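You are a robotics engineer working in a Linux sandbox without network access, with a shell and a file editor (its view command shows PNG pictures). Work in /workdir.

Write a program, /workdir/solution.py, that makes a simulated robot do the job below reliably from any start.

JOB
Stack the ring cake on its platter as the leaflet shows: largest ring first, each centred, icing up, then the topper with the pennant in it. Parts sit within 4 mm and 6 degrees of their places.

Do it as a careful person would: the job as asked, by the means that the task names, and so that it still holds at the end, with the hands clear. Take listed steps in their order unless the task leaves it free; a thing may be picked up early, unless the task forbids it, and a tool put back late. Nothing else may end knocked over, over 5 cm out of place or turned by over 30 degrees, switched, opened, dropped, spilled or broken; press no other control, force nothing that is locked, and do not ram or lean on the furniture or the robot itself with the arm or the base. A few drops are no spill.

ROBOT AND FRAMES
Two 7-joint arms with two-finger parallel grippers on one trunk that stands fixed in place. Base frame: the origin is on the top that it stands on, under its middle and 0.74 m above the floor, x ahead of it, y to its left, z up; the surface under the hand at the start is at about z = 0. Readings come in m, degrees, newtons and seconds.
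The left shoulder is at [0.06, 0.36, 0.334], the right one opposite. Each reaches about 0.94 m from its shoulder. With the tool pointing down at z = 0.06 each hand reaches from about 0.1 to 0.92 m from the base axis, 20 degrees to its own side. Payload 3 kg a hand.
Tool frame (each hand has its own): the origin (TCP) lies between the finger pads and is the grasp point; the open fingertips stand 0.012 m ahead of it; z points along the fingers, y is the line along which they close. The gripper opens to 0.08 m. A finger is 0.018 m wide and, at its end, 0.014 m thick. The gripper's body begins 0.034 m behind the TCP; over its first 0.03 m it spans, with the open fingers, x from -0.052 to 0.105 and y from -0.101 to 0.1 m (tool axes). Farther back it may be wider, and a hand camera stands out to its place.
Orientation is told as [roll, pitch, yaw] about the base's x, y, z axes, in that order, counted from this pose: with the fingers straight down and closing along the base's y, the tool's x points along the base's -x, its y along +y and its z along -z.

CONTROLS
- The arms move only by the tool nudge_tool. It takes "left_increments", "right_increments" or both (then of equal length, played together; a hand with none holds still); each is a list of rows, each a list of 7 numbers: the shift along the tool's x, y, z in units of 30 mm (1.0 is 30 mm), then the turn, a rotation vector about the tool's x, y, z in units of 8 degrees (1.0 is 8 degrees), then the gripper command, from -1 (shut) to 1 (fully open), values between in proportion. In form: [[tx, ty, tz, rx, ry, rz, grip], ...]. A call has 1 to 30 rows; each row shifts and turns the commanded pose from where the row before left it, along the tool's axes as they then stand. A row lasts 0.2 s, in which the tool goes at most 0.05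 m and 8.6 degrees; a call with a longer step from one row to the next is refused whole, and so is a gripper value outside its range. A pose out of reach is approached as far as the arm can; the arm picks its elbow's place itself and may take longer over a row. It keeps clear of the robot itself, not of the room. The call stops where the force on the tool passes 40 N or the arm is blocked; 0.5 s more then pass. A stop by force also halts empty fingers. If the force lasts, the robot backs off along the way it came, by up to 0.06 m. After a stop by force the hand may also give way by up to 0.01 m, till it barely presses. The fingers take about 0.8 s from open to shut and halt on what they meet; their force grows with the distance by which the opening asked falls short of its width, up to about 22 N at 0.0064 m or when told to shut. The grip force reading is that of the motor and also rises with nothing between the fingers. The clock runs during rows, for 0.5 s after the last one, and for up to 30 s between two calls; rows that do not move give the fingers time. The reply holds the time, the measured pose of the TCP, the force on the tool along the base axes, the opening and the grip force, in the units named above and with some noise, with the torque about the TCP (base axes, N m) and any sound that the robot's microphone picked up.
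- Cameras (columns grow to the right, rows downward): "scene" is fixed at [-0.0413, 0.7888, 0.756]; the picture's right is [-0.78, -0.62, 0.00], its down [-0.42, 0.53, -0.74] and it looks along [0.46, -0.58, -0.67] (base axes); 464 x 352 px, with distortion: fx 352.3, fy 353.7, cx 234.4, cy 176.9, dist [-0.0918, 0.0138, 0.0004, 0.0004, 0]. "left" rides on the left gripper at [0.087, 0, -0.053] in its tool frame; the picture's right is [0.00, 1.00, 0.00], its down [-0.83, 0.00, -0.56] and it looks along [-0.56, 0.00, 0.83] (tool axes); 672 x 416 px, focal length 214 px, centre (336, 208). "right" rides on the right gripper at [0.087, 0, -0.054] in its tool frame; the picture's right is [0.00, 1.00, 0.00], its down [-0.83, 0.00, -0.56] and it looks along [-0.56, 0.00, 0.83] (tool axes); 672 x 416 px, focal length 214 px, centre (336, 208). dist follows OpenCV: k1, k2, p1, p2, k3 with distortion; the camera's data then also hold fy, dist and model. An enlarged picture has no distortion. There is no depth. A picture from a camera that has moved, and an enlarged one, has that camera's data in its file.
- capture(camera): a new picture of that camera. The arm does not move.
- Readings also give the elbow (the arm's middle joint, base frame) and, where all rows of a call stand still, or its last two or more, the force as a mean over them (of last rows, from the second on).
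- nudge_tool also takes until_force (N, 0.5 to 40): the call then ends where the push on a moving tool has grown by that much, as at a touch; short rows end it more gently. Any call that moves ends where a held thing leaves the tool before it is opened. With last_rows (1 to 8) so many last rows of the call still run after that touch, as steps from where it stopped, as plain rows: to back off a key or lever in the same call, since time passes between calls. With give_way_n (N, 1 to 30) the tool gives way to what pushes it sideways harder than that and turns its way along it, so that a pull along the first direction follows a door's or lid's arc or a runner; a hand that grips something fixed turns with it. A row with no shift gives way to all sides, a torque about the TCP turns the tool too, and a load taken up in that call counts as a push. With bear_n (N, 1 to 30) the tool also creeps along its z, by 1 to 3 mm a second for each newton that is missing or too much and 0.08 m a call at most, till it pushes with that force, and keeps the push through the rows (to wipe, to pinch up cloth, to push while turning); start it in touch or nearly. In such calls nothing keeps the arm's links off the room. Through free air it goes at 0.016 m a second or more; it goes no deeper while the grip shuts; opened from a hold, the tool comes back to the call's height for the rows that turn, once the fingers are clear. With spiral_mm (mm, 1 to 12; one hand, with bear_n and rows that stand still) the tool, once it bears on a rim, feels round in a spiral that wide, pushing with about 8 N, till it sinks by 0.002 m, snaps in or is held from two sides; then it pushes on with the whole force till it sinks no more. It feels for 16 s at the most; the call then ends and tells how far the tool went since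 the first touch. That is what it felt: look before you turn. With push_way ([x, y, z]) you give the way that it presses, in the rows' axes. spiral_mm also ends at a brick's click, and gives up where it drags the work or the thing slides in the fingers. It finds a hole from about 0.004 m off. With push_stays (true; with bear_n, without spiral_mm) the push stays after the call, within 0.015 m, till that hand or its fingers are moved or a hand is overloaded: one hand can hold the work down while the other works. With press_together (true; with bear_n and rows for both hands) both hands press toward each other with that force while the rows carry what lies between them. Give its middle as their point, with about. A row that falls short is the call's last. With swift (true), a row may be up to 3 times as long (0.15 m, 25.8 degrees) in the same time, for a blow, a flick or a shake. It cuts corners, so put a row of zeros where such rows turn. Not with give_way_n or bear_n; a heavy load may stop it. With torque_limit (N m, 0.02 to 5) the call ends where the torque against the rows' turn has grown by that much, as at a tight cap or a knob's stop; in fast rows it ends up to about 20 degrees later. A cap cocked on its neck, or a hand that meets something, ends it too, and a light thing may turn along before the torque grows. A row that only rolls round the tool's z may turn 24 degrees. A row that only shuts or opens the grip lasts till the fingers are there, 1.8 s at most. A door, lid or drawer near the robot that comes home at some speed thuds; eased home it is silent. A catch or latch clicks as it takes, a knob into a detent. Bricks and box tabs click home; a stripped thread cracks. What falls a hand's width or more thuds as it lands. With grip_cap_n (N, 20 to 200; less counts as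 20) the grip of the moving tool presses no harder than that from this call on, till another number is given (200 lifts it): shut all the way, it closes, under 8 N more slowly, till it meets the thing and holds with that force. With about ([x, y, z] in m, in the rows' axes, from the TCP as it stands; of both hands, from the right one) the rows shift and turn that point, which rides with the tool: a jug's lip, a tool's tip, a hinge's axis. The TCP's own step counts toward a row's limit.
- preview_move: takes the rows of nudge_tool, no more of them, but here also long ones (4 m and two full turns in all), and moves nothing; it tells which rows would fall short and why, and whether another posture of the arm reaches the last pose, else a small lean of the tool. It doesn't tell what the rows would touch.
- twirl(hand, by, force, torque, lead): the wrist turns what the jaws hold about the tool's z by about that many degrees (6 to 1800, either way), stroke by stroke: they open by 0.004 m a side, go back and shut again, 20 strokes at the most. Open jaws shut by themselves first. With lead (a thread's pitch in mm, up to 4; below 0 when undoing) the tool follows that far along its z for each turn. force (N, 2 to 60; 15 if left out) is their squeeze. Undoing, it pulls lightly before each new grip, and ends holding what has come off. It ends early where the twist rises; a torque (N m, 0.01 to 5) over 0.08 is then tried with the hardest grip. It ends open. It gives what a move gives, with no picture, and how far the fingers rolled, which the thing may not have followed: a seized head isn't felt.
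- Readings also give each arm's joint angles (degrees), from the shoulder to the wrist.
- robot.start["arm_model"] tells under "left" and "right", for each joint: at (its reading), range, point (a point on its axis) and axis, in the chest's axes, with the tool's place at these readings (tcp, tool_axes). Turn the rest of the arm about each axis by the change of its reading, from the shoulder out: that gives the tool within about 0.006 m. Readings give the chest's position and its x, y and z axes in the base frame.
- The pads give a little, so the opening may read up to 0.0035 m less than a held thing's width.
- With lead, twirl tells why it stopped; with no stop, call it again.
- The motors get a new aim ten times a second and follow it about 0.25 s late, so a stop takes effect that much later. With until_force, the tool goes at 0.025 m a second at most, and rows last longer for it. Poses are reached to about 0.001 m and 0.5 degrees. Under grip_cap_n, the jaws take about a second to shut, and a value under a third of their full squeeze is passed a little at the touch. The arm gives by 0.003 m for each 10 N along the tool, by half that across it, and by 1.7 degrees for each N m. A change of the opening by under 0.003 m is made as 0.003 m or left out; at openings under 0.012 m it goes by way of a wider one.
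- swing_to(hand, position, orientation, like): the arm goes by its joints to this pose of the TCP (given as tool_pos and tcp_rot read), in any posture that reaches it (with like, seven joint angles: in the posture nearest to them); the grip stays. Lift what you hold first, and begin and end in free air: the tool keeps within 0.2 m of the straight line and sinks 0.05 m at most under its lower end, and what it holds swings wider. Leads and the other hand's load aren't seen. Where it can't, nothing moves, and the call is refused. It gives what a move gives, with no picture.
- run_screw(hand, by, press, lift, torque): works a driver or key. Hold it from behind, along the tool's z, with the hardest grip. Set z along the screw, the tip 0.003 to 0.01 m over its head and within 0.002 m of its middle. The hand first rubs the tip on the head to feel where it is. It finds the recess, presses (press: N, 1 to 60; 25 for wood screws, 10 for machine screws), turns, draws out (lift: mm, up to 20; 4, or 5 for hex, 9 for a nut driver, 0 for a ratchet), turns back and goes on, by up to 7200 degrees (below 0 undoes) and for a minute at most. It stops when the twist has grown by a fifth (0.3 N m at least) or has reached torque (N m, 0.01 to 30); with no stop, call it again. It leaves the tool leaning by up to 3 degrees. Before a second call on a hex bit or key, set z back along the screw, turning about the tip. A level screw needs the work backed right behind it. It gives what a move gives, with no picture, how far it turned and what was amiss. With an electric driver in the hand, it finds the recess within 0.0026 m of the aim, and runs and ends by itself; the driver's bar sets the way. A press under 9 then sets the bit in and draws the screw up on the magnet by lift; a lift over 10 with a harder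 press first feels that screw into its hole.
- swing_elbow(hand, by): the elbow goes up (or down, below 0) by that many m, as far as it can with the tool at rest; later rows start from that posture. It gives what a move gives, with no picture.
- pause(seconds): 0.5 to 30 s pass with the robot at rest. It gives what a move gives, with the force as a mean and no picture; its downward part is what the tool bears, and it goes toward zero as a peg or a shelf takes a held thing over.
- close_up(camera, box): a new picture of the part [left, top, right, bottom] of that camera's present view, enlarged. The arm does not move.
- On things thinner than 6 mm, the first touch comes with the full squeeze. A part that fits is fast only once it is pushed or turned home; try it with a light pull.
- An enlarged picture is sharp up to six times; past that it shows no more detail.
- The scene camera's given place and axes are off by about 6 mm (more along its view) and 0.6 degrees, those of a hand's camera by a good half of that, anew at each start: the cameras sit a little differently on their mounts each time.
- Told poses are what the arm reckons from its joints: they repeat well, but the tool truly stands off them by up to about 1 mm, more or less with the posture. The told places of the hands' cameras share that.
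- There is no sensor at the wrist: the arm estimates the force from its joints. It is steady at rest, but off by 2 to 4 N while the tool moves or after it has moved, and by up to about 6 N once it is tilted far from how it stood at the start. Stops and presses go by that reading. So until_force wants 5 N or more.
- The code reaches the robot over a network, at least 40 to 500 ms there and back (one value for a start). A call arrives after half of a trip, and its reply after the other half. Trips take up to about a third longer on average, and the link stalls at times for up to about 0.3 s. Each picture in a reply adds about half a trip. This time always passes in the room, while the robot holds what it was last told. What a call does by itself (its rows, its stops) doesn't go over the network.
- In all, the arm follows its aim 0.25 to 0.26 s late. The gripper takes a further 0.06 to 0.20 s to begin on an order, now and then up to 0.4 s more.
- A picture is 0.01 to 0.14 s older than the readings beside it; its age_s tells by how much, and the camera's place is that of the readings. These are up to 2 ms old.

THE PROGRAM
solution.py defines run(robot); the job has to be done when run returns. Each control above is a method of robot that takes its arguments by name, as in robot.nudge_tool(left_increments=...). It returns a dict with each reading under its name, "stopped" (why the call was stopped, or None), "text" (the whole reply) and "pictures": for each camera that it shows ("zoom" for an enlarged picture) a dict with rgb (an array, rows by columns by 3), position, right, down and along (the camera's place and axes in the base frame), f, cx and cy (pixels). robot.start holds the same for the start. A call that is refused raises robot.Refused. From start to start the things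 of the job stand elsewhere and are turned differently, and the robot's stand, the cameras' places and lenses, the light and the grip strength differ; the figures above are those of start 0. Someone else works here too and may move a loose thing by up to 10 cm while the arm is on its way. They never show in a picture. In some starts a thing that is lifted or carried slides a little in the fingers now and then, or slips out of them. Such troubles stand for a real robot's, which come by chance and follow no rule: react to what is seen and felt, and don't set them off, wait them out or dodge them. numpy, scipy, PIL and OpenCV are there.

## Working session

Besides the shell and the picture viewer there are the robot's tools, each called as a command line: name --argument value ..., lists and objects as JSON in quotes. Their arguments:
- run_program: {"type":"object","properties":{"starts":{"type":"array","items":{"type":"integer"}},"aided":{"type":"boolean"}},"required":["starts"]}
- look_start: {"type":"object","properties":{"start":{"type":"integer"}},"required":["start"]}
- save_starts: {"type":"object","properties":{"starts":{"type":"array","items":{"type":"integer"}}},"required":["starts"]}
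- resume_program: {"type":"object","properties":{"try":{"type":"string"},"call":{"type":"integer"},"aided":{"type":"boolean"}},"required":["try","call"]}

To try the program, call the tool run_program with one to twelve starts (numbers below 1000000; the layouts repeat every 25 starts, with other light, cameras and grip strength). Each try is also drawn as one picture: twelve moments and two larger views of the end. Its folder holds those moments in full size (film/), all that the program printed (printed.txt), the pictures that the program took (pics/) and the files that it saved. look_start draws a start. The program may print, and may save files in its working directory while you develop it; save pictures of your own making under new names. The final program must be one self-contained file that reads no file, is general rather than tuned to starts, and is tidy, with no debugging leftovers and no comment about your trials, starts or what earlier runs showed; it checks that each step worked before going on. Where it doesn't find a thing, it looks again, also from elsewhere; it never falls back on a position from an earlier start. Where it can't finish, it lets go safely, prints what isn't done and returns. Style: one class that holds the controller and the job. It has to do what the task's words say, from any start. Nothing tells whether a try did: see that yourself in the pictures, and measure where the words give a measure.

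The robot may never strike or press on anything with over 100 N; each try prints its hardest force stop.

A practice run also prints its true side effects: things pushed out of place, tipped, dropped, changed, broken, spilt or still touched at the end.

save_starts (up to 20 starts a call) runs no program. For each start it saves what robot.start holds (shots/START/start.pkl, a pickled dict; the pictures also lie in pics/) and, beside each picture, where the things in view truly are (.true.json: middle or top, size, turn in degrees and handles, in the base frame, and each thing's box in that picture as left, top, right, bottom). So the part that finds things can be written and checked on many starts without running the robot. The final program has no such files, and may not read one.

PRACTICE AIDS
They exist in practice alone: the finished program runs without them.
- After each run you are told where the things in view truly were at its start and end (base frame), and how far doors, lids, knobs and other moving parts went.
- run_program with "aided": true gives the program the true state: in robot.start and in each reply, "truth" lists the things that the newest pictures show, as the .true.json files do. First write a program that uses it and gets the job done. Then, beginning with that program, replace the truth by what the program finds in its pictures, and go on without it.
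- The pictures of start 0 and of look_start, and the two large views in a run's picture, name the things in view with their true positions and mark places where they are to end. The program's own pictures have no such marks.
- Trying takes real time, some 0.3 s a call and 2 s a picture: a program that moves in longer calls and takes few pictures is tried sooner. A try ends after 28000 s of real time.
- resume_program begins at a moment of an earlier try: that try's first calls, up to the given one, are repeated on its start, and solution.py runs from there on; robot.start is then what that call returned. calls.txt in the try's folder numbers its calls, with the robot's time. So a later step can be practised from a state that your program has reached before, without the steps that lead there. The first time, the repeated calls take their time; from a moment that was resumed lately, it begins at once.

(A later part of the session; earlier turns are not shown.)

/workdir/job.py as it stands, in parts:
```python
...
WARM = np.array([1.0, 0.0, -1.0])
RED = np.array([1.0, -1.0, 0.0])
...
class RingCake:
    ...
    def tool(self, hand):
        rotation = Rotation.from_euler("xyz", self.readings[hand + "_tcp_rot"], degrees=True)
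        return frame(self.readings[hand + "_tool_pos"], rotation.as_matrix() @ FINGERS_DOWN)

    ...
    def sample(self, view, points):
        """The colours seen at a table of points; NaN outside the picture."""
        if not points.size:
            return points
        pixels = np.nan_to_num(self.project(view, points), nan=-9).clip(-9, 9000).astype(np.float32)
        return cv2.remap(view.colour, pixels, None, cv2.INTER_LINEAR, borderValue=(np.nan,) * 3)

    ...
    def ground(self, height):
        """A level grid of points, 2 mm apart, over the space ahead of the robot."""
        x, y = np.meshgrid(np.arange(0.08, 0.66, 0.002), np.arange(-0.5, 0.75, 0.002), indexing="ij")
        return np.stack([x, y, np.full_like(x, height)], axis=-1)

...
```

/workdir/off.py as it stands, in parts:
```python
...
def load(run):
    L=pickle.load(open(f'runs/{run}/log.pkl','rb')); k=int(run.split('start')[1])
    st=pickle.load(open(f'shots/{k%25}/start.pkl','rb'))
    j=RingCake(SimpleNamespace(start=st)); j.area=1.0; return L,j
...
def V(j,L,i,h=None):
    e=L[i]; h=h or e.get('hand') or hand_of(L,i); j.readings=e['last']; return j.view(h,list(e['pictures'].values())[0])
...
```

run_program --starts '[1,2,4,7]' --aided true

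```text
start 1: the program ran to its end; ended at 576 s after 405 calls; force stops 0; side effects: none; picture: runs/016_start1/film.png
truly, at the start (base frame, m): almond cake ring middle [0.44, -0.205, 0.012], turned -90.0 degrees; almond cake ring middle [0.445, -0.025, 0.012], turned -90.0 degrees; almond cake ring middle [0.45, 0.495, 0.012], turned -90.0 degrees; almond cake ring middle [0.285, 0.055, 0.012], turned -90.0 degrees; almond cake ring middle [0.31, 0.435, 0.012], turned -90.0 degrees; almond cake ring middle [0.295, -0.09, 0.012], turned -90.0 degrees; almond cake ring middle [0.274, -0.222, 0.012], turned 20.0 degrees; almond cake ring middle [0.47, 0.12, 0.012], turned -90.0 degrees; almond cake ring middle [0.446, 0.347, 0.012], turned -2.0 degrees; almond cake ring middle [0.33, 0.548, 0.012], turned -90.0 degrees; almond cake ring middle [0.44, -0.205, 0.012], turned -90.0 degrees; striped cake topper middle [0.485, 0.275, 0.029], turned -90.0 degrees; cake pennant middle [0.485, 0.19, 0.046], turned -90.0 degrees; ring cake leaflet middle [0.63, 0.145, 0.133], turned -90.0 degrees; cake platter middle [0.3, 0.25, 0.015], turned -90.0 degrees; pastry board middle [0.36, 0.145, 0.013], turned -90.0 degrees
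truly, at the end (base frame, m): almond cake ring middle [0.299, 0.25, 0.032], turned 20.0 degrees; almond cake ring middle [0.3, 0.251, 0.045], turned -60.0 degrees; almond cake ring middle [0.301, 0.25, 0.058], turned -130.0 degrees; almond cake ring middle [0.3, 0.251, 0.071], turned -80.0 degrees; almond cake ring middle [0.3, 0.25, 0.084], turned -130.0 degrees; almond cake ring middle [0.299, 0.251, 0.097], turned -70.0 degrees; almond cake ring middle [0.3, 0.251, 0.11], turned 50.0 degrees; almond cake ring middle [0.302, 0.253, 0.123], turned -70.0 degrees; almond cake ring middle [0.3, 0.25, 0.136], turned -24.0 degrees; almond cake ring middle [0.301, 0.249, 0.149], turned -150.0 degrees; almond cake ring middle [0.301, 0.251, 0.162], turned -10.0 degrees; striped cake topper middle [0.302, 0.251, 0.178], turned -78.0 degrees; cake pennant middle [0.301, 0.231, 0.215], turned -91.0 degrees

start 2: the program ran to its end; ended at 533 s after 351 calls; force stops 0; side effects: none; picture: runs/016_start2/film.png
truly, at the start (base frame, m): almond cake ring middle [0.44, -0.205, 0.012], turned -90.0 degrees; almond cake ring middle [0.445, -0.025, 0.012], turned -90.0 degrees; almond cake ring middle [0.45, 0.495, 0.012], turned -90.0 degrees; almond cake ring middle [0.285, 0.055, 0.012], turned -90.0 degrees; almond cake ring middle [0.31, 0.435, 0.012], turned -90.0 degrees; almond cake ring middle [0.295, -0.09, 0.012], turned -90.0 degrees; almond cake ring middle [0.29, -0.225, 0.012], turned -90.0 degrees; almond cake ring middle [0.47, 0.12, 0.012], turned -90.0 degrees; almond cake ring middle [0.448, 0.346, 0.012], turned 7.0 degrees; almond cake ring middle [0.33, 0.548, 0.012], turned -90.0 degrees; almond cake ring middle [0.44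, -0.205, 0.012], turned -90.0 degrees; striped cake topper middle [0.485, 0.275, 0.029], turned -90.0 degrees; cake pennant middle [0.485, 0.19, 0.046], turned -90.0 degrees; ring cake leaflet middle [0.63, 0.145, 0.133], turned -90.0 degrees; cake platter middle [0.3, 0.25, 0.015], turned -90.0 degrees; pastry board middle [0.36, 0.145, 0.013], turned -90.0 degrees
truly, at the end (base frame, m): almond cake ring middle [0.301, 0.25, 0.032], turned 10.0 degrees; almond cake ring middle [0.3, 0.25, 0.045], turned -60.0 degrees; almond cake ring middle [0.3, 0.249, 0.058], turned -130.0 degrees; almond cake ring middle [0.3, 0.251, 0.071], turned -80.0 degrees; almond cake ring middle [0.3, 0.249, 0.084], turned -130.0 degrees; almond cake ring middle [0.299, 0.251, 0.097], turned -70.0 degrees; almond cake ring middle [0.3, 0.251, 0.11], turned -61.0 degrees; almond cake ring middle [0.301, 0.252, 0.123], turned -70.0 degrees; almond cake ring middle [0.301, 0.248, 0.136], turned -13.0 degrees; almond cake ring middle [0.299, 0.249, 0.149], turned -150.0 degrees; almond cake ring middle [0.299, 0.252, 0.162], turned -62.0 degrees; striped cake topper middle [0.299, 0.252, 0.178], turned -79.0 degrees; cake pennant middle [0.303, 0.233, 0.216], turned -79.0 degrees

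start 4: the program ran to its end; ended at 488 s after 356 calls; force stops 0; side effects: none; picture: runs/016_start4/film.png
truly, at the start (base frame, m): almond cake ring middle [0.44, -0.255, 0.012], turned -90.0 degrees; almond cake ring middle [0.445, -0.075, 0.012], turned -90.0 degrees; almond cake ring middle [0.506, 0.445, 0.012], turned 73.0 degrees; almond cake ring middle [0.285, 0.005, 0.012], turned -90.0 degrees; almond cake ring middle [0.31, 0.385, 0.012], turned -90.0 degrees; almond cake ring middle [0.295, -0.14, 0.012], turned -90.0 degrees; almond cake ring middle [0.293, -0.257, 0.012], turned -88.0 degrees; almond cake ring middle [0.47, 0.07, 0.012], turned -90.0 degrees; almond cake ring middle [0.465, 0.31, 0.012], turned -90.0 degrees; almond cake ring middle [0.33, 0.498, 0.012], turned -90.0 degrees; almond cake ring middle [0.44, -0.255, 0.012], turned -90.0 degrees; striped cake topper middle [0.485, 0.225, 0.029], turned -90.0 degrees; cake pennant middle [0.485, 0.14, 0.046], turned -90.0 degrees; ring cake leaflet middle [0.63, 0.095, 0.133], turned -90.0 degrees; pastry board middle [0.36, 0.095, 0.013], turned -90.0 degrees; cake platter middle [0.3, 0.2, 0.015], turned -90.0 degrees
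truly, at the end (base frame, m): almond cake ring middle [0.301, 0.2, 0.032], turned -30.0 degrees; almond cake ring middle [0.301, 0.2, 0.045], turned -60.0 degrees; almond cake ring middle [0.301, 0.2, 0.058], turned 23.0 degrees; almond cake ring middle [0.299, 0.2, 0.071], turned -80.0 degrees; almond cake ring middle [0.3, 0.2, 0.084], turned -130.0 degrees; almond cake ring middle [0.3, 0.201, 0.097], turned -70.0 degrees; almond cake ring middle [0.3, 0.201, 0.11], turned -49.0 degrees; almond cake ring middle [0.3, 0.201, 0.123], turned -70.0 degrees; almond cake ring middle [0.3, 0.199, 0.136], turned -120.0 degrees; almond cake ring middle [0.299, 0.199, 0.149], turned -150.0 degrees; almond cake ring middle [0.298, 0.202, 0.162], turned -51.0 degrees; striped cake topper middle [0.299, 0.202, 0.178], turned -72.0 degrees; cake pennant middle [0.299, 0.182, 0.215], turned -92.0 degrees

start 7: the program ran to its end; ended at 609 s after 452 calls; force stops 0; side effects: none; picture: runs/016_start7/film.png
truly, at the start (base frame, m): almond cake ring middle [0.44, -0.205, 0.012], turned -90.0 degrees; almond cake ring middle [0.445, -0.025, 0.012], turned -90.0 degrees; almond cake ring middle [0.511, 0.494, 0.012], turned -79.0 degrees; almond cake ring middle [0.285, 0.055, 0.012], turned -90.0 degrees; almond cake ring middle [0.31, 0.435, 0.012], turned -90.0 degrees; almond cake ring middle [0.295, -0.09, 0.012], turned -90.0 degrees; almond cake ring middle [0.271, -0.213, 0.012], turned -117.0 degrees; almond cake ring middle [0.47, 0.12, 0.012], turned -90.0 degrees; almond cake ring middle [0.46, 0.348, 0.012], turned -172.0 degrees; almond cake ring middle [0.338, 0.576, 0.012], turned -93.0 degrees; almond cake ring middle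 [0.44, -0.205, 0.012], turned -90.0 degrees; striped cake topper middle [0.485, 0.275, 0.029], turned -90.0 degrees; cake pennant middle [0.485, 0.19, 0.046], turned -90.0 degrees; ring cake leaflet middle [0.63, 0.145, 0.133], turned -90.0 degrees; pastry board middle [0.36, 0.145, 0.013], turned -90.0 degrees; cake platter middle [0.3, 0.25, 0.015], turned -90.0 degrees
truly, at the end (base frame, m): almond cake ring middle [0.301, 0.251, 0.032], turned 20.0 degrees; almond cake ring middle [0.3, 0.251, 0.045], turned -60.0 degrees; almond cake ring middle [0.301, 0.25, 0.058], turned -119.0 degrees; almond cake ring middle [0.301, 0.251, 0.071], turned -80.0 degrees; almond cake ring middle [0.3, 0.25, 0.084], turned -130.0 degrees; almond cake ring middle [0.3, 0.251, 0.097], turned -70.0 degrees; almond cake ring middle [0.3, 0.251, 0.11], turned -87.0 degrees; almond cake ring middle [0.304, 0.253, 0.123], turned -70.0 degrees; almond cake ring middle [0.3, 0.262, 0.136], turned 169.0 degrees; almond cake ring middle [0.291, 0.265, 0.149], turned -155.0 degrees; almond cake ring middle [0.303, 0.252, 0.162], turned -15.0 degrees; striped cake topper middle [0.485, 0.275, 0.029], turned -90.0 degrees; cake pennant middle [0.485, 0.189, 0.046], turned -90.0 degrees
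```

```bash
cd /workdir && sed -n '1p;/PLAN 80/,$p' runs/016_start7/out.txt | cut -c1-250 | head -120
```

```text
survey True [[0.192, -0.29], [0.526, 0.59]] 52.8 150:0.1,0.6,-0.4 140:0.1,0.1,-0.5 130:-0.0,-0.6,-0.7 120:0.6,-0.1,-0.6 110:0.7,-0.6,-0.6 100:0.8,0.3,-0.4 90:0.9,0.8,-0.3 80:-0.0,-0.0,-0.4 70:0.1,-0.5,-0.7 60:0.7,-1.3,-0.5 50:0.1,0.4,-0.3 platter:-0.
PLAN 80 ('right', ([0.47, 0.12, 0.019], 30, 0), ([0.3, 0.25, 0.128], 50, 0)) 289.0
   see 80 1.00 -0.2,0.2,-0.3 
   see 80 0.96 -0.5,0.2,-0.4 
   grip 0.0183 0.0168 0.0 
   held 80 0.83 d -0.5,0.2,-0.3 err -0.2,0.2,0.1 tilt 0.2/0 0.0168 0.0
   held 80 0.54 d 0.8,1.1,0.4 err -0.3,1.1,0.3 tilt 1.6/0 0.0167 0.1
   see platter 0.99 0.3,1.0,-1.0 
   see platter 1.00 0.3,0.6,-1.0 
   see 80 0.98 -0.2,0.5,-1.2 
   check 80  1.5,0.9,0.2 true 2.0,1.0,91.4 0 316.9
PLAN 70 ('left', ([0.462, 0.346, 0.02], -30, 18), ([0.302, 0.249, 0.144], -50, 18)) 316.9
   see 70 1.00 0.1,-0.2,-0.6 
   see 70 0.98 -0.3,-0.1,-0.5 
   grip 0.065 0.0653 1.4 
   held 70 0.93 d -0.9,-0.7,0.0 err -1.1,-0.3,-0.5 tilt 0.4/0 0.0653 1.2
   held 70 0.66 d 0.5,0.2,0.4 err -0.7,-0.2,0.1 tilt 0.5/1 0.0652 1.2
   see platter 0.99 0.5,-0.7,-1.1 
   see platter 1.00 0.4,-0.5,-1.3 
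   see 70 1.00 0.4,-0.1,-1.6 
   check 70 FAIL 3.0,0.4,0.1 true 3.0,0.0,104.4 0 351.0
PLAN 70 ('right', ([0.303, 0.25, 0.141], 110, 0), ([0.3, 0.249, 0.141], 110, 0)) 351.0
   see platter 0.99 0.0,0.9,-1.3 
   see platter 0.99 -0.0,1.1,-1.2 
   grip 0.065 0.0662 3.5 
   held 70 0.48 d 0.9,0.0,0.6 err -0.5,0.6,0.6 tilt 4.0/0 0.0659 2.7
   held 70 0.35 LOST {'name': 'almond cake ring', 'centre': [0.301, 0.249, 0.148], 'size': [0.07, 0.07, 0.013], 'yaw': 169.0, 'tilt': 4, 'foot_top_z': [0.138, 0.157]} 0.0654 1.6
   held 70 0.64 d 0.2,-1.0,-1.5 err 0.4,-0.1,-0.9 tilt 0.8/0 0.0654 0.7
   held 70 0.46 d 0.6,-0.2,0.2 err 0.9,-0.0,-0.5 tilt 0.7/1 0.0654 1.4
   see platter 0.99 -0.0,1.2,-1.1 
   see platter 1.00 0.2,0.4,-1.2 
   see 70 1.00 0.5,0.5,-1.5 
   check 70  0.3,1.1,0.1 true 0.0,1.0,104.4 0 387.9
PLAN 60 ('left', ([0.341, 0.576, 0.021], 20, 18), ([0.302, 0.249, 0.156], -40, 18)) 387.9
   see 60 0.84 0.1,-0.2,-0.5 
   see 60 0.83 -0.2,-0.3,-0.5 
   grip 0.055 0.0554 1.4 
   held 60 0.72 d -0.1,-0.5,0.6 err -0.4,-0.6,0.7 tilt 1.0/0 0.0554 1.3
   held 60 0.57 d -0.0,-0.7,-0.6 err -0.4,-0.3,0.6 tilt 0.3/1 0.0554 1.7
   see platter 0.99 0.2,-0.8,-1.2 
   MOVED 70 [0.3, 0.251, 0.135] [0.304, 0.255, 0.135] tilt 0 nudge_tool 414.6 L [0.3023, 0.2479, 0.1554] R [0.1902, -0.7103, 0.3539]
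   see platter 1.00 0.4,-0.5,-1.4 
   see 60 1.00 0.1,-0.4,-1.7 
   check 60 FAIL 4.7,3.0,0.1 true 5.0,3.0,117.4 0 420.1
PLAN 60 ('right', ([0.305, 0.253, 0.154], 110, 0), ([0.3, 0.25, 0.154], 110, 0)) 420.1
   see platter 0.99 0.1,1.0,-1.3 
   see platter 0.99 -0.2,1.0,-1.2 
   grip 0.055 0.0558 2.8 
   held 60 0.59 d 1.0,-1.4,0.4 err 1.0,-0.3,-0.2 tilt 0.6/0 0.0554 1.4
   held 60 0.48 d -0.4,0.6,0.4 err 0.4,0.1,0.1 tilt 2.9/1 0.0554 1.8
   see platter 0.99 0.1,0.9,-1.1 
   see platter 1.00 0.1,0.6,-1.2 
   see 60 0.94 0.6,0.9,-1.6 
   check 60  -0.4,1.2,0.0 true -1.0,1.0,117.4 0 452.8
PLAN 50 ('right', ([0.44, -0.205, 0.019], -60, 0), ([0.3, 0.251, 0.167], 20, 0)) 452.8
   see 50 1.00 -0.3,1.1,-0.2 
   see 50 0.94 -0.4,1.2,-0.2 
   grip 0.045 0.045 2.8 
   ! 466.5 nudge_tool stopped in row 1 (right hand): the held thing left the tool; the commanded pose is now the measured one None 
   held 50 0.71 d 0.2,1.2,-0.0 err -0.7,2.0,0.9 tilt 0.2/0 0.0448 2.3
   held 50 0.46 d -0.6,0.1,1.2 err -3.0,-0.4,2.0 tilt 1.4/0 0.0448 2.6
   see platter 0.99 0.6,0.6,-1.1 
   see platter 1.00 0.5,0.5,-1.2 
   see 50 1.00 0.8,0.7,-1.5 
   check 50 FAIL 2.3,1.1,0.1 true 2.0,1.0,130.4 0 482.6
PLAN 50 ('right', ([0.303, 0.252, 0.167], 30, 0), ([0.3, 0.251, 0.167], 30, 0)) 482.6
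   see platter 0.98 0.6,0.6,-1.1 
   see platter 1.00 0.5,0.8,-1.1 
   grip 0.045 0.0458 2.8 
   held 50 0.43 d -2.2,-0.6,0.8 err -2.0,-0.5,0.6 tilt 1.2/0 0.0458 2.5
   held 50 0.43 d -0.7,-0.2,0.6 err -2.0,-0.4,0.7 tilt 0.3/1 0.0455 1.7
   see platter 0.99 0.5,0.6,-1.1 
   ! 499.0 nudge_tool stopped in row 4 (right hand): the force on the tool changed by as much as was asked; the commanded pose now l None 
   SHORT 1.0 [1.1, 1.4, 0.9]
   see platter 1.00 0.2,0.5,-1.2 
   see 50 1.00 -0.1,0.5,-1.6 
   check 50 FAIL 2.7,2.0,0.1 true 3.0,2.0,130.4 0 505.6
PLAN 50 ('right', ([0.303, 0.253, 0.167], 30, 0), ([0.3, 0.251, 0.167], 30, 0)) 505.6
   see platter 0.99 0.6,0.8,-1.2 
   see platter 1.00 0.6,0.7,-1.2 
   grip 0.045 0.0457 5.2 
   held 50 0.46 d -2.3,-0.8,1.2 err -1.3,-0.5,1.5 tilt 0.8/0 0.0457 4.9
   held 50 0.40 d -0.8,-0.6,0.2 err -2.3,-0.9,2.4 tilt 0.9/1 0.0454 3.7
   see platter 1.00 0.4,0.7,-1.0 
   ! 522.3 nudge_tool stopped in row 4 (right hand): the held thing left the tool; the commanded pose is now the measured one None 
   MOVED 60 [0.299, 0.251, 0.148] [0.296, 0.256, 0.148] tilt 0 nudge_tool 524.6 L [0.1902, 0.7099, 0.3541] R [0.3034, 0.2516, 0.1673]
   see platter 0.99 0.3,0.5,-1.2 
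   see 50 1.00 0.5,0.2,-1.5 
   check 50 FAIL -0.8,5.7,0.1 true -1.0,6.0,130.4 0 529.8
PLAN 50 ('right', ([0.299, 0.256, 0.167], 30, 0), ([0.3, 0.25, 0.167], 30, 0)) 529.8
   see platter 0.99 0.6,0.5,-1.2 
   see platter 1.00 0.6,0.7,-1.1 
   grip 0.045 0.0458 3.9 
   held 50 0.48 d -3.3,-0.8,1.8 err -2.4,-1.1,1.0 tilt 0.7/0 0.0461 4.4
   held 50 0.41 d -0.3,-0.1,0.4 err -2.3,-0.3,1.2 tilt 0.3/0 0.0462 5.3
   see platter 1.00 0.7,0.9,-1.1 
   MOVED 70 [0.304, 0.256, 0.135] [0.301, 0.261, 0.135] tilt 0 nudge_tool 547.5 L [0.1902, 0.7099, 0.3541] R [0.3041, 0.2526, 0.167]
   MOVED 60 [0.296, 0.256, 0.148] [0.292, 0.262, 0.148] tilt 0 nudge_tool 547.5 L [0.1902, 0.7099, 0.3541] R [0.3041, 0.2526, 0.167]
   see platter 1.00 0.1,0.6,-1.2 
   see 50 0.81 -0.2,0.4,-1.6 
   check 50 FAIL -1.3,7.8,0.0 true -1.0,8.0,130.4 0 552.7
PLAN 50 ('right', ([0.299, 0.258, 0.167], 30, 0), ([0.3, 0.251, 0.167], 30, 0)) 552.7
   see platter 0.96 0.6,0.7,-1.2 
   see platter 0.99 0.7,0.7,-1.1 
   grip 0.045 0.0456 2.1 
   held 50 0.41 d -3.1,-0.7,1.7 err -1.5,-0.7,1.1 tilt 0.6/0 0.0454 1.5
   held 50 0.43 d -0.1,-0.1,0.2 err -1.8,-0.9,1.1 tilt 0.5/0 0.0454 1.6
   see platter 1.00 0.6,0.8,-1.0 
   see platter 0.97 0.0,0.4,-1.1 
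   see 50 1.00 -0.4,0.9,-1.4 
   check 50 FAIL 1.6,3.5,0.1 true 2.0,3.0,130.4 0 577.1
PLAN 50 ('right', ([0.302, 0.254, 0.167], 30, 0), ([0.3, 0.25, 0.167], 30, 0)) 577.1
   see platter 0.95 0.5,0.8,-1.1 
   see platter 0.99 0.6,0.7,-1.0 
   grip 0.045 0.0454 1.5 
   held 50 0.54 d -3.3,-1.0,-4.6 err -2.1,-0.5,2.0 tilt 0.8/0 0.0454 2.0
   held 50 0.50 d 0.1,0.2,-0.1 err -2.3,-0.8,1.8 tilt 1.0/1 0.0454 2.2
   see platter 0.99 0.5,0.9,-1.0 
   ! 593.4 nudge_tool stopped in row 4 (right hand): the force on the tool changed by as much as was asked; the commanded pose now l None 
   SHORT 1.1 [3.2, -0.1, 0.2]
```

```bash
cd /workdir && for k in 1 2 4; do echo == $k; grep -E "survey|FAIL|LOST|MOVED|SHORT|SPOT|!|REFUSED|check|sight|Not|cake is" runs/016_start$k/out.txt | grep -v "force on the tool xx" | cut -c1-170; done
```

```text
== 1
survey True [[0.194, -0.288], [0.532, 0.588]] 55.2 150:-0.9,-0.0,-0.3 140:-0.7,-0.6,-0.6 130:0.6,-0.4,-0.6 120:-0.1,-0.3,-0.6 110:0.9,0.1,-0.6 100:-0.1,-0.2,-0.4 90:-0.1,
   check 150  -1.4,0.4,0.4 true -1.0,0.0,0.4 0 93.5
   check 140  -0.2,1.0,0.2 true 0.0,1.0,13.4 0 123.2
   check 130  0.7,-0.3,0.3 true 1.0,0.0,26.4 0 157.7
   check 120  -0.2,0.9,0.2 true 0.0,1.0,39.4 0 193.7
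   check 110  -0.3,-0.3,0.2 true 0.0,0.0,52.4 0 227.7
   check 100  -0.8,0.8,0.2 true -1.0,1.0,65.4 0 264.0
   check 90  -0.5,0.6,0.2 true -1.0,1.0,78.4 0 298.5
   ! 319.1 nudge_tool stopped in row 4 (right hand): the force on the tool changed by as much as was asked; the commanded pose now l None 
   SHORT 0.5 [0.3, 0.8, 0.9]
   check 80  0.3,1.2,0.2 true 0.0,1.0,91.4 0 326.7
   ! 351.4 nudge_tool stopped in row 1 (left hand): the held thing left the tool; the commanded pose is now the measured one None 
   ! 353.7 nudge_tool stopped in row 4 (left hand): the force on the tool changed by as much as was asked; the commanded pose now li None 
   SHORT 3.1 [0.1, -0.6, 0.4]
   check 70 FAIL 2.7,0.8,0.2 true 3.0,1.0,104.4 0 365.9
   held 70 0.38 LOST {'name': 'almond cake ring', 'centre': [0.299, 0.252, 0.146], 'size': [0.07, 0.07, 0.013], 'yaw': -25.0, 'tilt': 5, 'foot_top_z': [0.136, 0.157]} 0.0
   check 70 FAIL -1.5,2.6,0.1 true -2.0,3.0,104.4 0 403.1
   check 70  0.5,-0.2,0.1 true 1.0,0.0,104.4 0 428.4
   ! 447.2 nudge_tool stopped in row 1 (left hand): the held thing left the tool; the commanded pose is now the measured one None 
   check 60  0.9,-0.6,0.1 true 1.0,-1.0,117.4 0 462.4
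   check 50  1.0,0.5,0.1 true 1.0,1.0,130.4 0 497.6
   check topper  0.1,0.3,0.1 true 2.0,1.0,142.0 0 521.9
   sight 0.95 ('-0.7,-0.4,21.0', [0.4, -1.2], '-0.8,0.3,-0.4')
   sight 0.93 ('-0.2,-0.7,3.4', [0.1, -0.1], '-0.8,0.4,-0.6')
   sight 0.91 ('-0.3,-0.7,3.3', [0.1, -0.1], '-0.9,0.3,-0.5')
   sight 0.92 ('-0.3,-0.7,3.3', [0.3, 0.1], '-0.8,0.3,-0.8')
   sight 0.92 ('-0.3,-0.8,3.3', [0.4, 0.2], '-0.9,0.3,-0.6')
   sight 0.92 ('0.1,-0.4,3.3', [0.3, 0.1], '-0.9,0.2,-0.9')
   sight 0.70 ('-0.2,-0.2,-26.4', [-0.3, -1.2], '-0.7,-0.5,-0.5')
   check pennant  -0.1,-0.0,-0.4 true 1.0,-0.5,148.0 2 563.1
The cake is stacked, with topper and pennant.
== 2
survey True [[0.192, -0.296], [0.526, 0.588]] 55.9 150:0.3,-0.2,-0.2 140:0.4,-0.7,-0.5 130:0.1,-0.4,-0.7 120:0.8,-0.7,-0.5 110:0.6,-0.2,-0.8 100:0.9,-0.6,-0.3 90:1.1,-0.1
   grip 0.08 0.0792 0.1 FAIL
   SPOT 150 True {150: np.float64(1.0)} -0.1,-1.1,-0.2 {'name': 'almond cake ring', 'centre': [0.44, -0.205, 0.012], 'size': [0.15, 0.15, 0.013], 'yaw': -90.0, 'tilt': 0,
   check 150  1.0,0.2,0.4 true 1.0,0.0,0.4 0 117.2
   check 140  0.2,-0.3,0.3 true 0.0,0.0,13.4 0 148.9
   check 130  -0.0,-0.4,0.1 true 0.0,-1.0,26.4 0 184.1
   check 120  -0.2,0.7,0.3 true 0.0,1.0,39.4 0 222.3
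   check 110  0.2,-0.6,0.1 true 0.0,-1.0,52.4 0 256.5
   ! 285.1 nudge_tool stopped in row 4 (right hand): the force on the tool changed by as much as was asked; the commanded pose now l None 
   SHORT 0.6 [0.9, -0.7, 0.2]
   check 100  -0.9,0.9,0.3 true -1.0,1.0,65.4 0 294.0
   check 90  -0.5,0.4,0.3 true 0.0,1.0,78.4 0 329.2
   check 80  0.5,1.2,0.2 true 1.0,1.0,91.4 0 357.9
   ! 385.2 nudge_tool stopped in row 4 (left hand): the force on the tool changed by as much as was asked; the commanded pose now li None 
   check 70  1.2,-1.1,0.1 true 1.0,-2.0,104.4 0 392.5
   check 60  0.3,-1.0,0.1 true 0.0,-2.0,117.4 0 421.8
   ! 440.7 nudge_tool stopped in row 2 (right hand): the held thing left the tool; the commanded pose is now the measured one None 
   ! 451.6 nudge_tool stopped in row 4 (right hand): the force on the tool changed by as much as was asked; the commanded pose now l None 
   check 50  -1.2,2.0,0.1 true -1.0,2.0,130.4 0 459.5
   check topper  0.1,-0.1,0.2 true -1.0,2.0,142.0 0 485.0
   sight 0.94 ('0.1,-0.5,21.9', [0.6, -0.8], '0.7,0.4,-0.5')
   sight 0.92 ('-0.4,-0.2,2.8', [-0.2, -0.4], '0.9,0.2,-0.9')
   sight 0.70 ('-0.3,-0.2,-26.1', [0.8, -0.9], '0.6,0.1,-0.9')
   check pennant  -0.3,-0.1,-0.1 true 3.0,1.5,148.0 1 519.8
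The cake is stacked, with topper and pennant.
== 4
survey True [[0.194, -0.34], [0.522, 0.534]] 51.9 150:-0.3,0.3,-0.3 140:-0.5,-0.5,-0.6 130:-1.0,-1.5,-0.8 120:-0.1,-0.9,-0.6 110:-0.5,-1.2,-0.7 100:0.2,-0.4,-0.4 90:0.3,0
   check 150  1.0,0.2,0.3 true 1.0,0.0,0.4 0 87.8
   check 140  1.0,0.1,0.2 true 1.0,0.0,13.4 0 115.5
   ! 142.1 nudge_tool stopped in row 4 (left hand): the force on the tool changed by as much as was asked; the commanded pose now li None 
   check 130  0.5,-0.4,0.0 true 0.0,0.0,26.4 0 150.0
   check 120  -0.5,0.4,0.2 true -1.0,0.0,39.4 0 184.5
   check 110  0.2,-0.4,-0.1 true 0.0,0.0,52.4 0 217.2
   check 100  0.5,0.8,0.2 true 0.0,1.0,65.4 0 251.9
   MOVED 90 [0.293, -0.257, 0.012] [0.359, -0.19, 0.012] tilt 0 nudge_tool 260.0 L [0.19, 0.7104, 0.3542] R [0.295, -0.2547, 0.0508]
   see 90 0.10 -66.3,-67.4,-0.2 FAIL
   SPOT 90 True {90: np.float64(0.9916666666666667)} -0.5,-0.6,-0.4 {'name': 'almond cake ring', 'centre': [0.359, -0.19, 0.012], 'size': [0.09, 0.09, 0.013], 'yaw': -89.
   check 90  0.4,0.9,0.2 true 0.0,1.0,78.4 0 291.6
   check 80  0.8,0.8,0.2 true 0.0,1.0,91.4 0 318.9
   ! 337.2 nudge_tool stopped in row 3 (left hand): the held thing left the tool; the commanded pose is now the measured one None 
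   check 70  0.8,-1.4,0.0 true 1.0,-1.0,104.4 0 350.9
   check 60  0.3,-1.2,0.0 true 0.0,-1.0,117.4 0 378.2
   check 50  -1.5,1.7,0.1 true -2.0,2.0,130.4 0 412.3
   check topper  -0.0,-0.1,0.2 true -2.0,2.0,142.0 0 435.2
   sight 0.89 ('1.6,-1.1,19.8', [0.8, -0.6], '0.2,0.0,-0.2')
   sight 0.86 ('0.6,-0.8,3.4', [-0.7, -0.2], '0.3,-0.1,0.1')
   sight 0.86 ('1.0,-0.5,3.4', [-0.3, -0.0], '0.3,-0.0,0.2')
   sight 0.89 ('1.0,-0.5,3.3', [-0.2, 0.0], '0.3,-0.0,0.2')
   sight 0.89 ('0.9,-0.4,3.3', [-0.2, -0.0], '0.3,-0.0,-0.1')
   sight 0.89 ('1.0,-0.4,3.4', [-0.2, 0.0], '0.3,-0.1,0.1')
   sight 0.70 ('-0.5,0.3,-25.9', [1.4, -2.3], '-0.4,-0.1,0.1')
   check pennant  -0.5,0.4,0.1 true -1.0,0.5,147.0 3 475.5
The cake is stacked, with topper and pennant.
```

```bash
cd /workdir && cat > t12.py <<'E'
from off import *
for run in ['015_start0','015_start3','015_start5']+['009_start%d'%k for k in (1,2,4,6,7,9)]:
    L,j=load(run); I=[i for i,e in enumerate(L) if e['tag']=='survey' and e['pictures']]; by=L[I[-1]]['T']['board']['centre'][1]; g=j.ground(.005); o=[]
    for i in (0,3):
        c=j.sample(V(j,L,I[i]),g)
        for nm,m in (('end',(abs(g[...,0]-.35)<.1)&(abs(g[...,1]-by+.425)<.012)),('mid',(abs(g[...,0]-.385)<.01)&(abs(g[...,1]-by+.1)<.05)),('leaf',(abs(g[...,0]-.59)<.04)&(abs(g[...,1]-by)<.15))):
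            x=c[m]
            if np.isfinite(x).all(): o.append('%s W%.2f R%.2f'%(nm,*np.percentile([x@WARM,x@RED],20 if nm=='leaf' else 50,axis=1)))
    print(run,' | '.join(o))
E
python3 t12.py; grep -h "grip 0.08" runs/016*/out.txt; grep -h -A4 "PLAN [567]0" runs/016_start[124]/out.txt | grep -E "held|grip"
```

```text
015_start0 mid W-0.23 R-0.19 | leaf W-0.05 R-0.06 | end W-0.23 R-0.20 | mid W-0.34 R-0.25 | leaf W-0.02 R-0.04
015_start3 mid W-0.26 R-0.18 | leaf W-0.03 R-0.02 | end W-0.21 R-0.17 | mid W-0.27 R-0.20 | leaf W0.05 R0.00
015_start5 mid W-0.14 R-0.11 | leaf W0.10 R0.05 | end W-0.06 R-0.08 | mid W-0.18 R-0.15 | leaf W0.13 R0.07
009_start1 mid W-0.24 R-0.18 | leaf W0.10 R0.03 | end W-0.17 R-0.14 | mid W-0.24 R-0.18 | leaf W0.05 R0.02
009_start2 mid W-0.12 R-0.13 | leaf W0.09 R0.01 | end W-0.14 R-0.15 | mid W-0.24 R-0.21 | leaf W0.06 R0.00
009_start4 mid W-0.20 R-0.17 | leaf W0.08 R0.01 | end W-0.12 R-0.14 | mid W-0.20 R-0.18 | leaf W0.05 R-0.00
009_start6 mid W-0.17 R-0.15 | leaf W0.09 R0.03 | end W-0.10 R-0.11 | mid W-0.22 R-0.18 | leaf W0.05 R0.02
009_start7 mid W-0.19 R-0.15 | leaf W0.09 R0.04 | end W-0.08 R-0.10 | mid W-0.24 R-0.19 | leaf W0.10 R0.03
009_start9 mid W-0.24 R-0.19 | leaf W0.02 R-0.01 | end W-0.19 R-0.17 | mid W-0.27 R-0.22 | leaf W-0.03 R-0.04
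   grip 0.08 0.0792 0.1 FAIL
   grip 0.08 0.0789 0.1 
   grip 0.08 0.0777 0.0 
   grip 0.08 0.0776 0.1 
   grip 0.065 0.0656 2.2 
   held 70 0.92 d -0.9,1.0,0.7 err -1.8,1.3,1.8 tilt 0.5/0 0.0656 2.0
   grip 0.065 0.0656 1.5 
   held 70 0.48 d 0.4,-2.2,1.4 err 0.0,-1.6,1.1 tilt 4.7/0 0.0656 0.9
   grip 0.065 0.0653 1.0 
   held 70 0.69 d -0.8,-0.2,0.4 err -0.6,-0.8,0.2 tilt 2.7/0 0.0656 1.0
   grip 0.055 0.0552 1.3 
   ! 447.2 nudge_tool stopped in row 1 (left hand): the held thing left the tool; the commanded pose is now the measured one None 
   grip 0.045 0.0455 1.7 
   held 50 0.66 d -1.3,0.2,0.2 err -1.8,0.8,0.3 tilt 0.2/0 0.0455 1.6
   grip 0.065 0.0654 1.5 
   held 70 0.93 d -0.2,0.3,0.0 err -0.1,0.7,-0.1 tilt 1.3/0 0.0654 0.8
   grip 0.055 0.0555 1.4 
   held 60 0.90 d 0.1,0.6,0.0 err -1.1,0.2,0.5 tilt 1.0/0 0.0555 1.8
   ! 440.7 nudge_tool stopped in row 2 (right hand): the held thing left the tool; the commanded pose is now the measured one None 
   grip 0.045 0.0453 2.2 
   grip 0.065 0.0651 1.5 
   ! 337.2 nudge_tool stopped in row 3 (left hand): the held thing left the tool; the commanded pose is now the measured one None 
   grip 0.055 0.0555 2.3 
   held 60 0.96 d -0.6,-0.5,-0.2 err -1.2,-0.4,-0.0 tilt 0.7/0 0.0555 1.0
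   grip 0.045 0.0456 2.1 
   held 50 0.99 d -0.3,-0.2,0.3 err -0.1,-0.7,0.1 tilt 1.3/0 0.0453 1.9
```

```bash
cd /workdir && cat > t13.py <<'E'
from off import *
import re
for run in ['016_start2','016_start4']:
    L,j=load(run)
    # tool position in the calls between the last look over the seat and the release
    for i,e in enumerate(L):
        if e['tag'].startswith('carry'):
            h=e['hand']; st=e['state']; n,held=st['held'][h]; P=[]
            for k in range(i+1,i+5):
                j.readings=L[k]['last']; P.append((j.tool(h)@held)[:3,3])
            pl=L[[k for k in range(i+1,len(L)) if 'state' in L[k]][0]]['state']['things']['platter'][:3,3]
            if n!='pennant': print(run,n,h,' '.join('[%s]'%','.join('%.1f'%x for x in (p-pl)*1000) for p in P))
E
python3 t13.py
```

```text
016_start2 150 right [0.3,0.4,4.7] [0.6,0.4,-0.6] [0.6,0.3,-0.7] [0.2,-0.5,39.6]
016_start2 140 right [-0.3,-0.2,19.0] [0.1,-0.3,12.9] [0.2,-0.2,12.9] [0.2,0.1,52.6]
016_start2 130 left [-0.4,-1.3,31.8] [-0.2,0.0,26.0] [-0.2,-0.0,25.9] [-1.0,-0.6,66.0]
016_start2 120 right [0.4,0.1,44.4] [0.1,-0.1,39.2] [0.1,0.0,39.1] [-0.0,-0.1,79.1]
016_start2 110 left [-1.0,0.0,58.6] [-0.0,0.4,52.4] [-0.2,0.4,52.4] [-0.4,0.7,92.4]
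016_start2 100 right [0.1,0.3,70.7] [-0.0,0.3,65.6] [-0.0,0.2,65.5] [-0.1,0.2,105.8]
016_start2 90 right [-0.7,-0.3,84.2] [-0.1,-0.2,78.1] [-0.2,-0.2,78.1] [-0.5,-0.4,118.6]
016_start2 80 right [-0.3,0.2,96.8] [0.3,0.5,91.5] [0.1,0.3,91.5] [-0.0,0.5,130.6]
016_start2 70 left [-0.3,-0.4,110.0] [0.2,0.1,104.2] [0.2,0.1,104.2] [0.1,0.1,144.5]
016_start2 60 left [-0.1,-0.4,122.9] [-0.1,-0.6,117.2] [-0.3,-0.7,116.3] [-0.0,-0.9,156.6]
016_start2 50 right [-0.3,-0.3,135.2] [-0.3,0.3,130.4] [-0.3,0.3,130.4] [-0.1,0.2,170.1]
016_start2 topper right [-1.1,2.1,159.3] [-1.1,2.2,143.2] [-1.1,2.2,143.2] [-1.5,2.0,182.9]
016_start4 150 right [0.1,-0.3,5.5] [-0.2,-0.4,-0.1] [-0.1,-0.4,-0.1] [0.2,-0.4,39.7]
016_start4 140 right [-0.0,-0.1,19.6] [0.1,-0.2,13.2] [0.2,-0.2,13.2] [-0.3,0.3,53.3]
016_start4 130 left [-0.7,1.0,31.3] [0.1,0.2,26.4] [0.1,0.2,26.4] [0.2,0.8,65.6]
016_start4 120 right [0.5,0.5,45.6] [-0.1,-0.1,39.1] [-0.2,-0.2,38.9] [-0.3,-0.0,79.0]
016_start4 110 left [-0.4,0.4,57.9] [-0.6,0.2,52.5] [-0.7,0.2,52.5] [-0.3,-0.2,92.9]
016_start4 100 right [0.3,0.1,71.3] [0.4,0.1,65.2] [0.2,0.2,65.0] [0.4,-0.6,105.3]
016_start4 90 right [-0.1,-0.2,84.2] [-0.0,-0.4,78.1] [-0.0,-0.4,78.1] [0.1,-0.1,118.5]
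016_start4 80 right [-0.2,0.0,96.9] [-0.3,-0.4,91.7] [-0.3,-0.4,91.6] [-0.2,-0.1,131.4]
016_start4 70 left [0.0,-0.1,109.7] [0.3,-0.6,104.4] [0.4,-0.3,103.5] [0.0,-0.2,143.5]
016_start4 60 left [-0.5,0.2,122.3] [-0.5,0.5,117.2] [-0.6,0.5,117.1] [-0.8,0.7,156.6]
016_start4 50 right [-0.3,0.1,135.8] [-0.3,0.6,130.1] [0.1,-0.3,129.3] [0.5,-0.0,169.6]
016_start4 topper right [-1.6,1.8,158.7] [-1.7,1.8,143.1] [-1.7,1.8,143.1] [-1.9,1.4,183.2]
```

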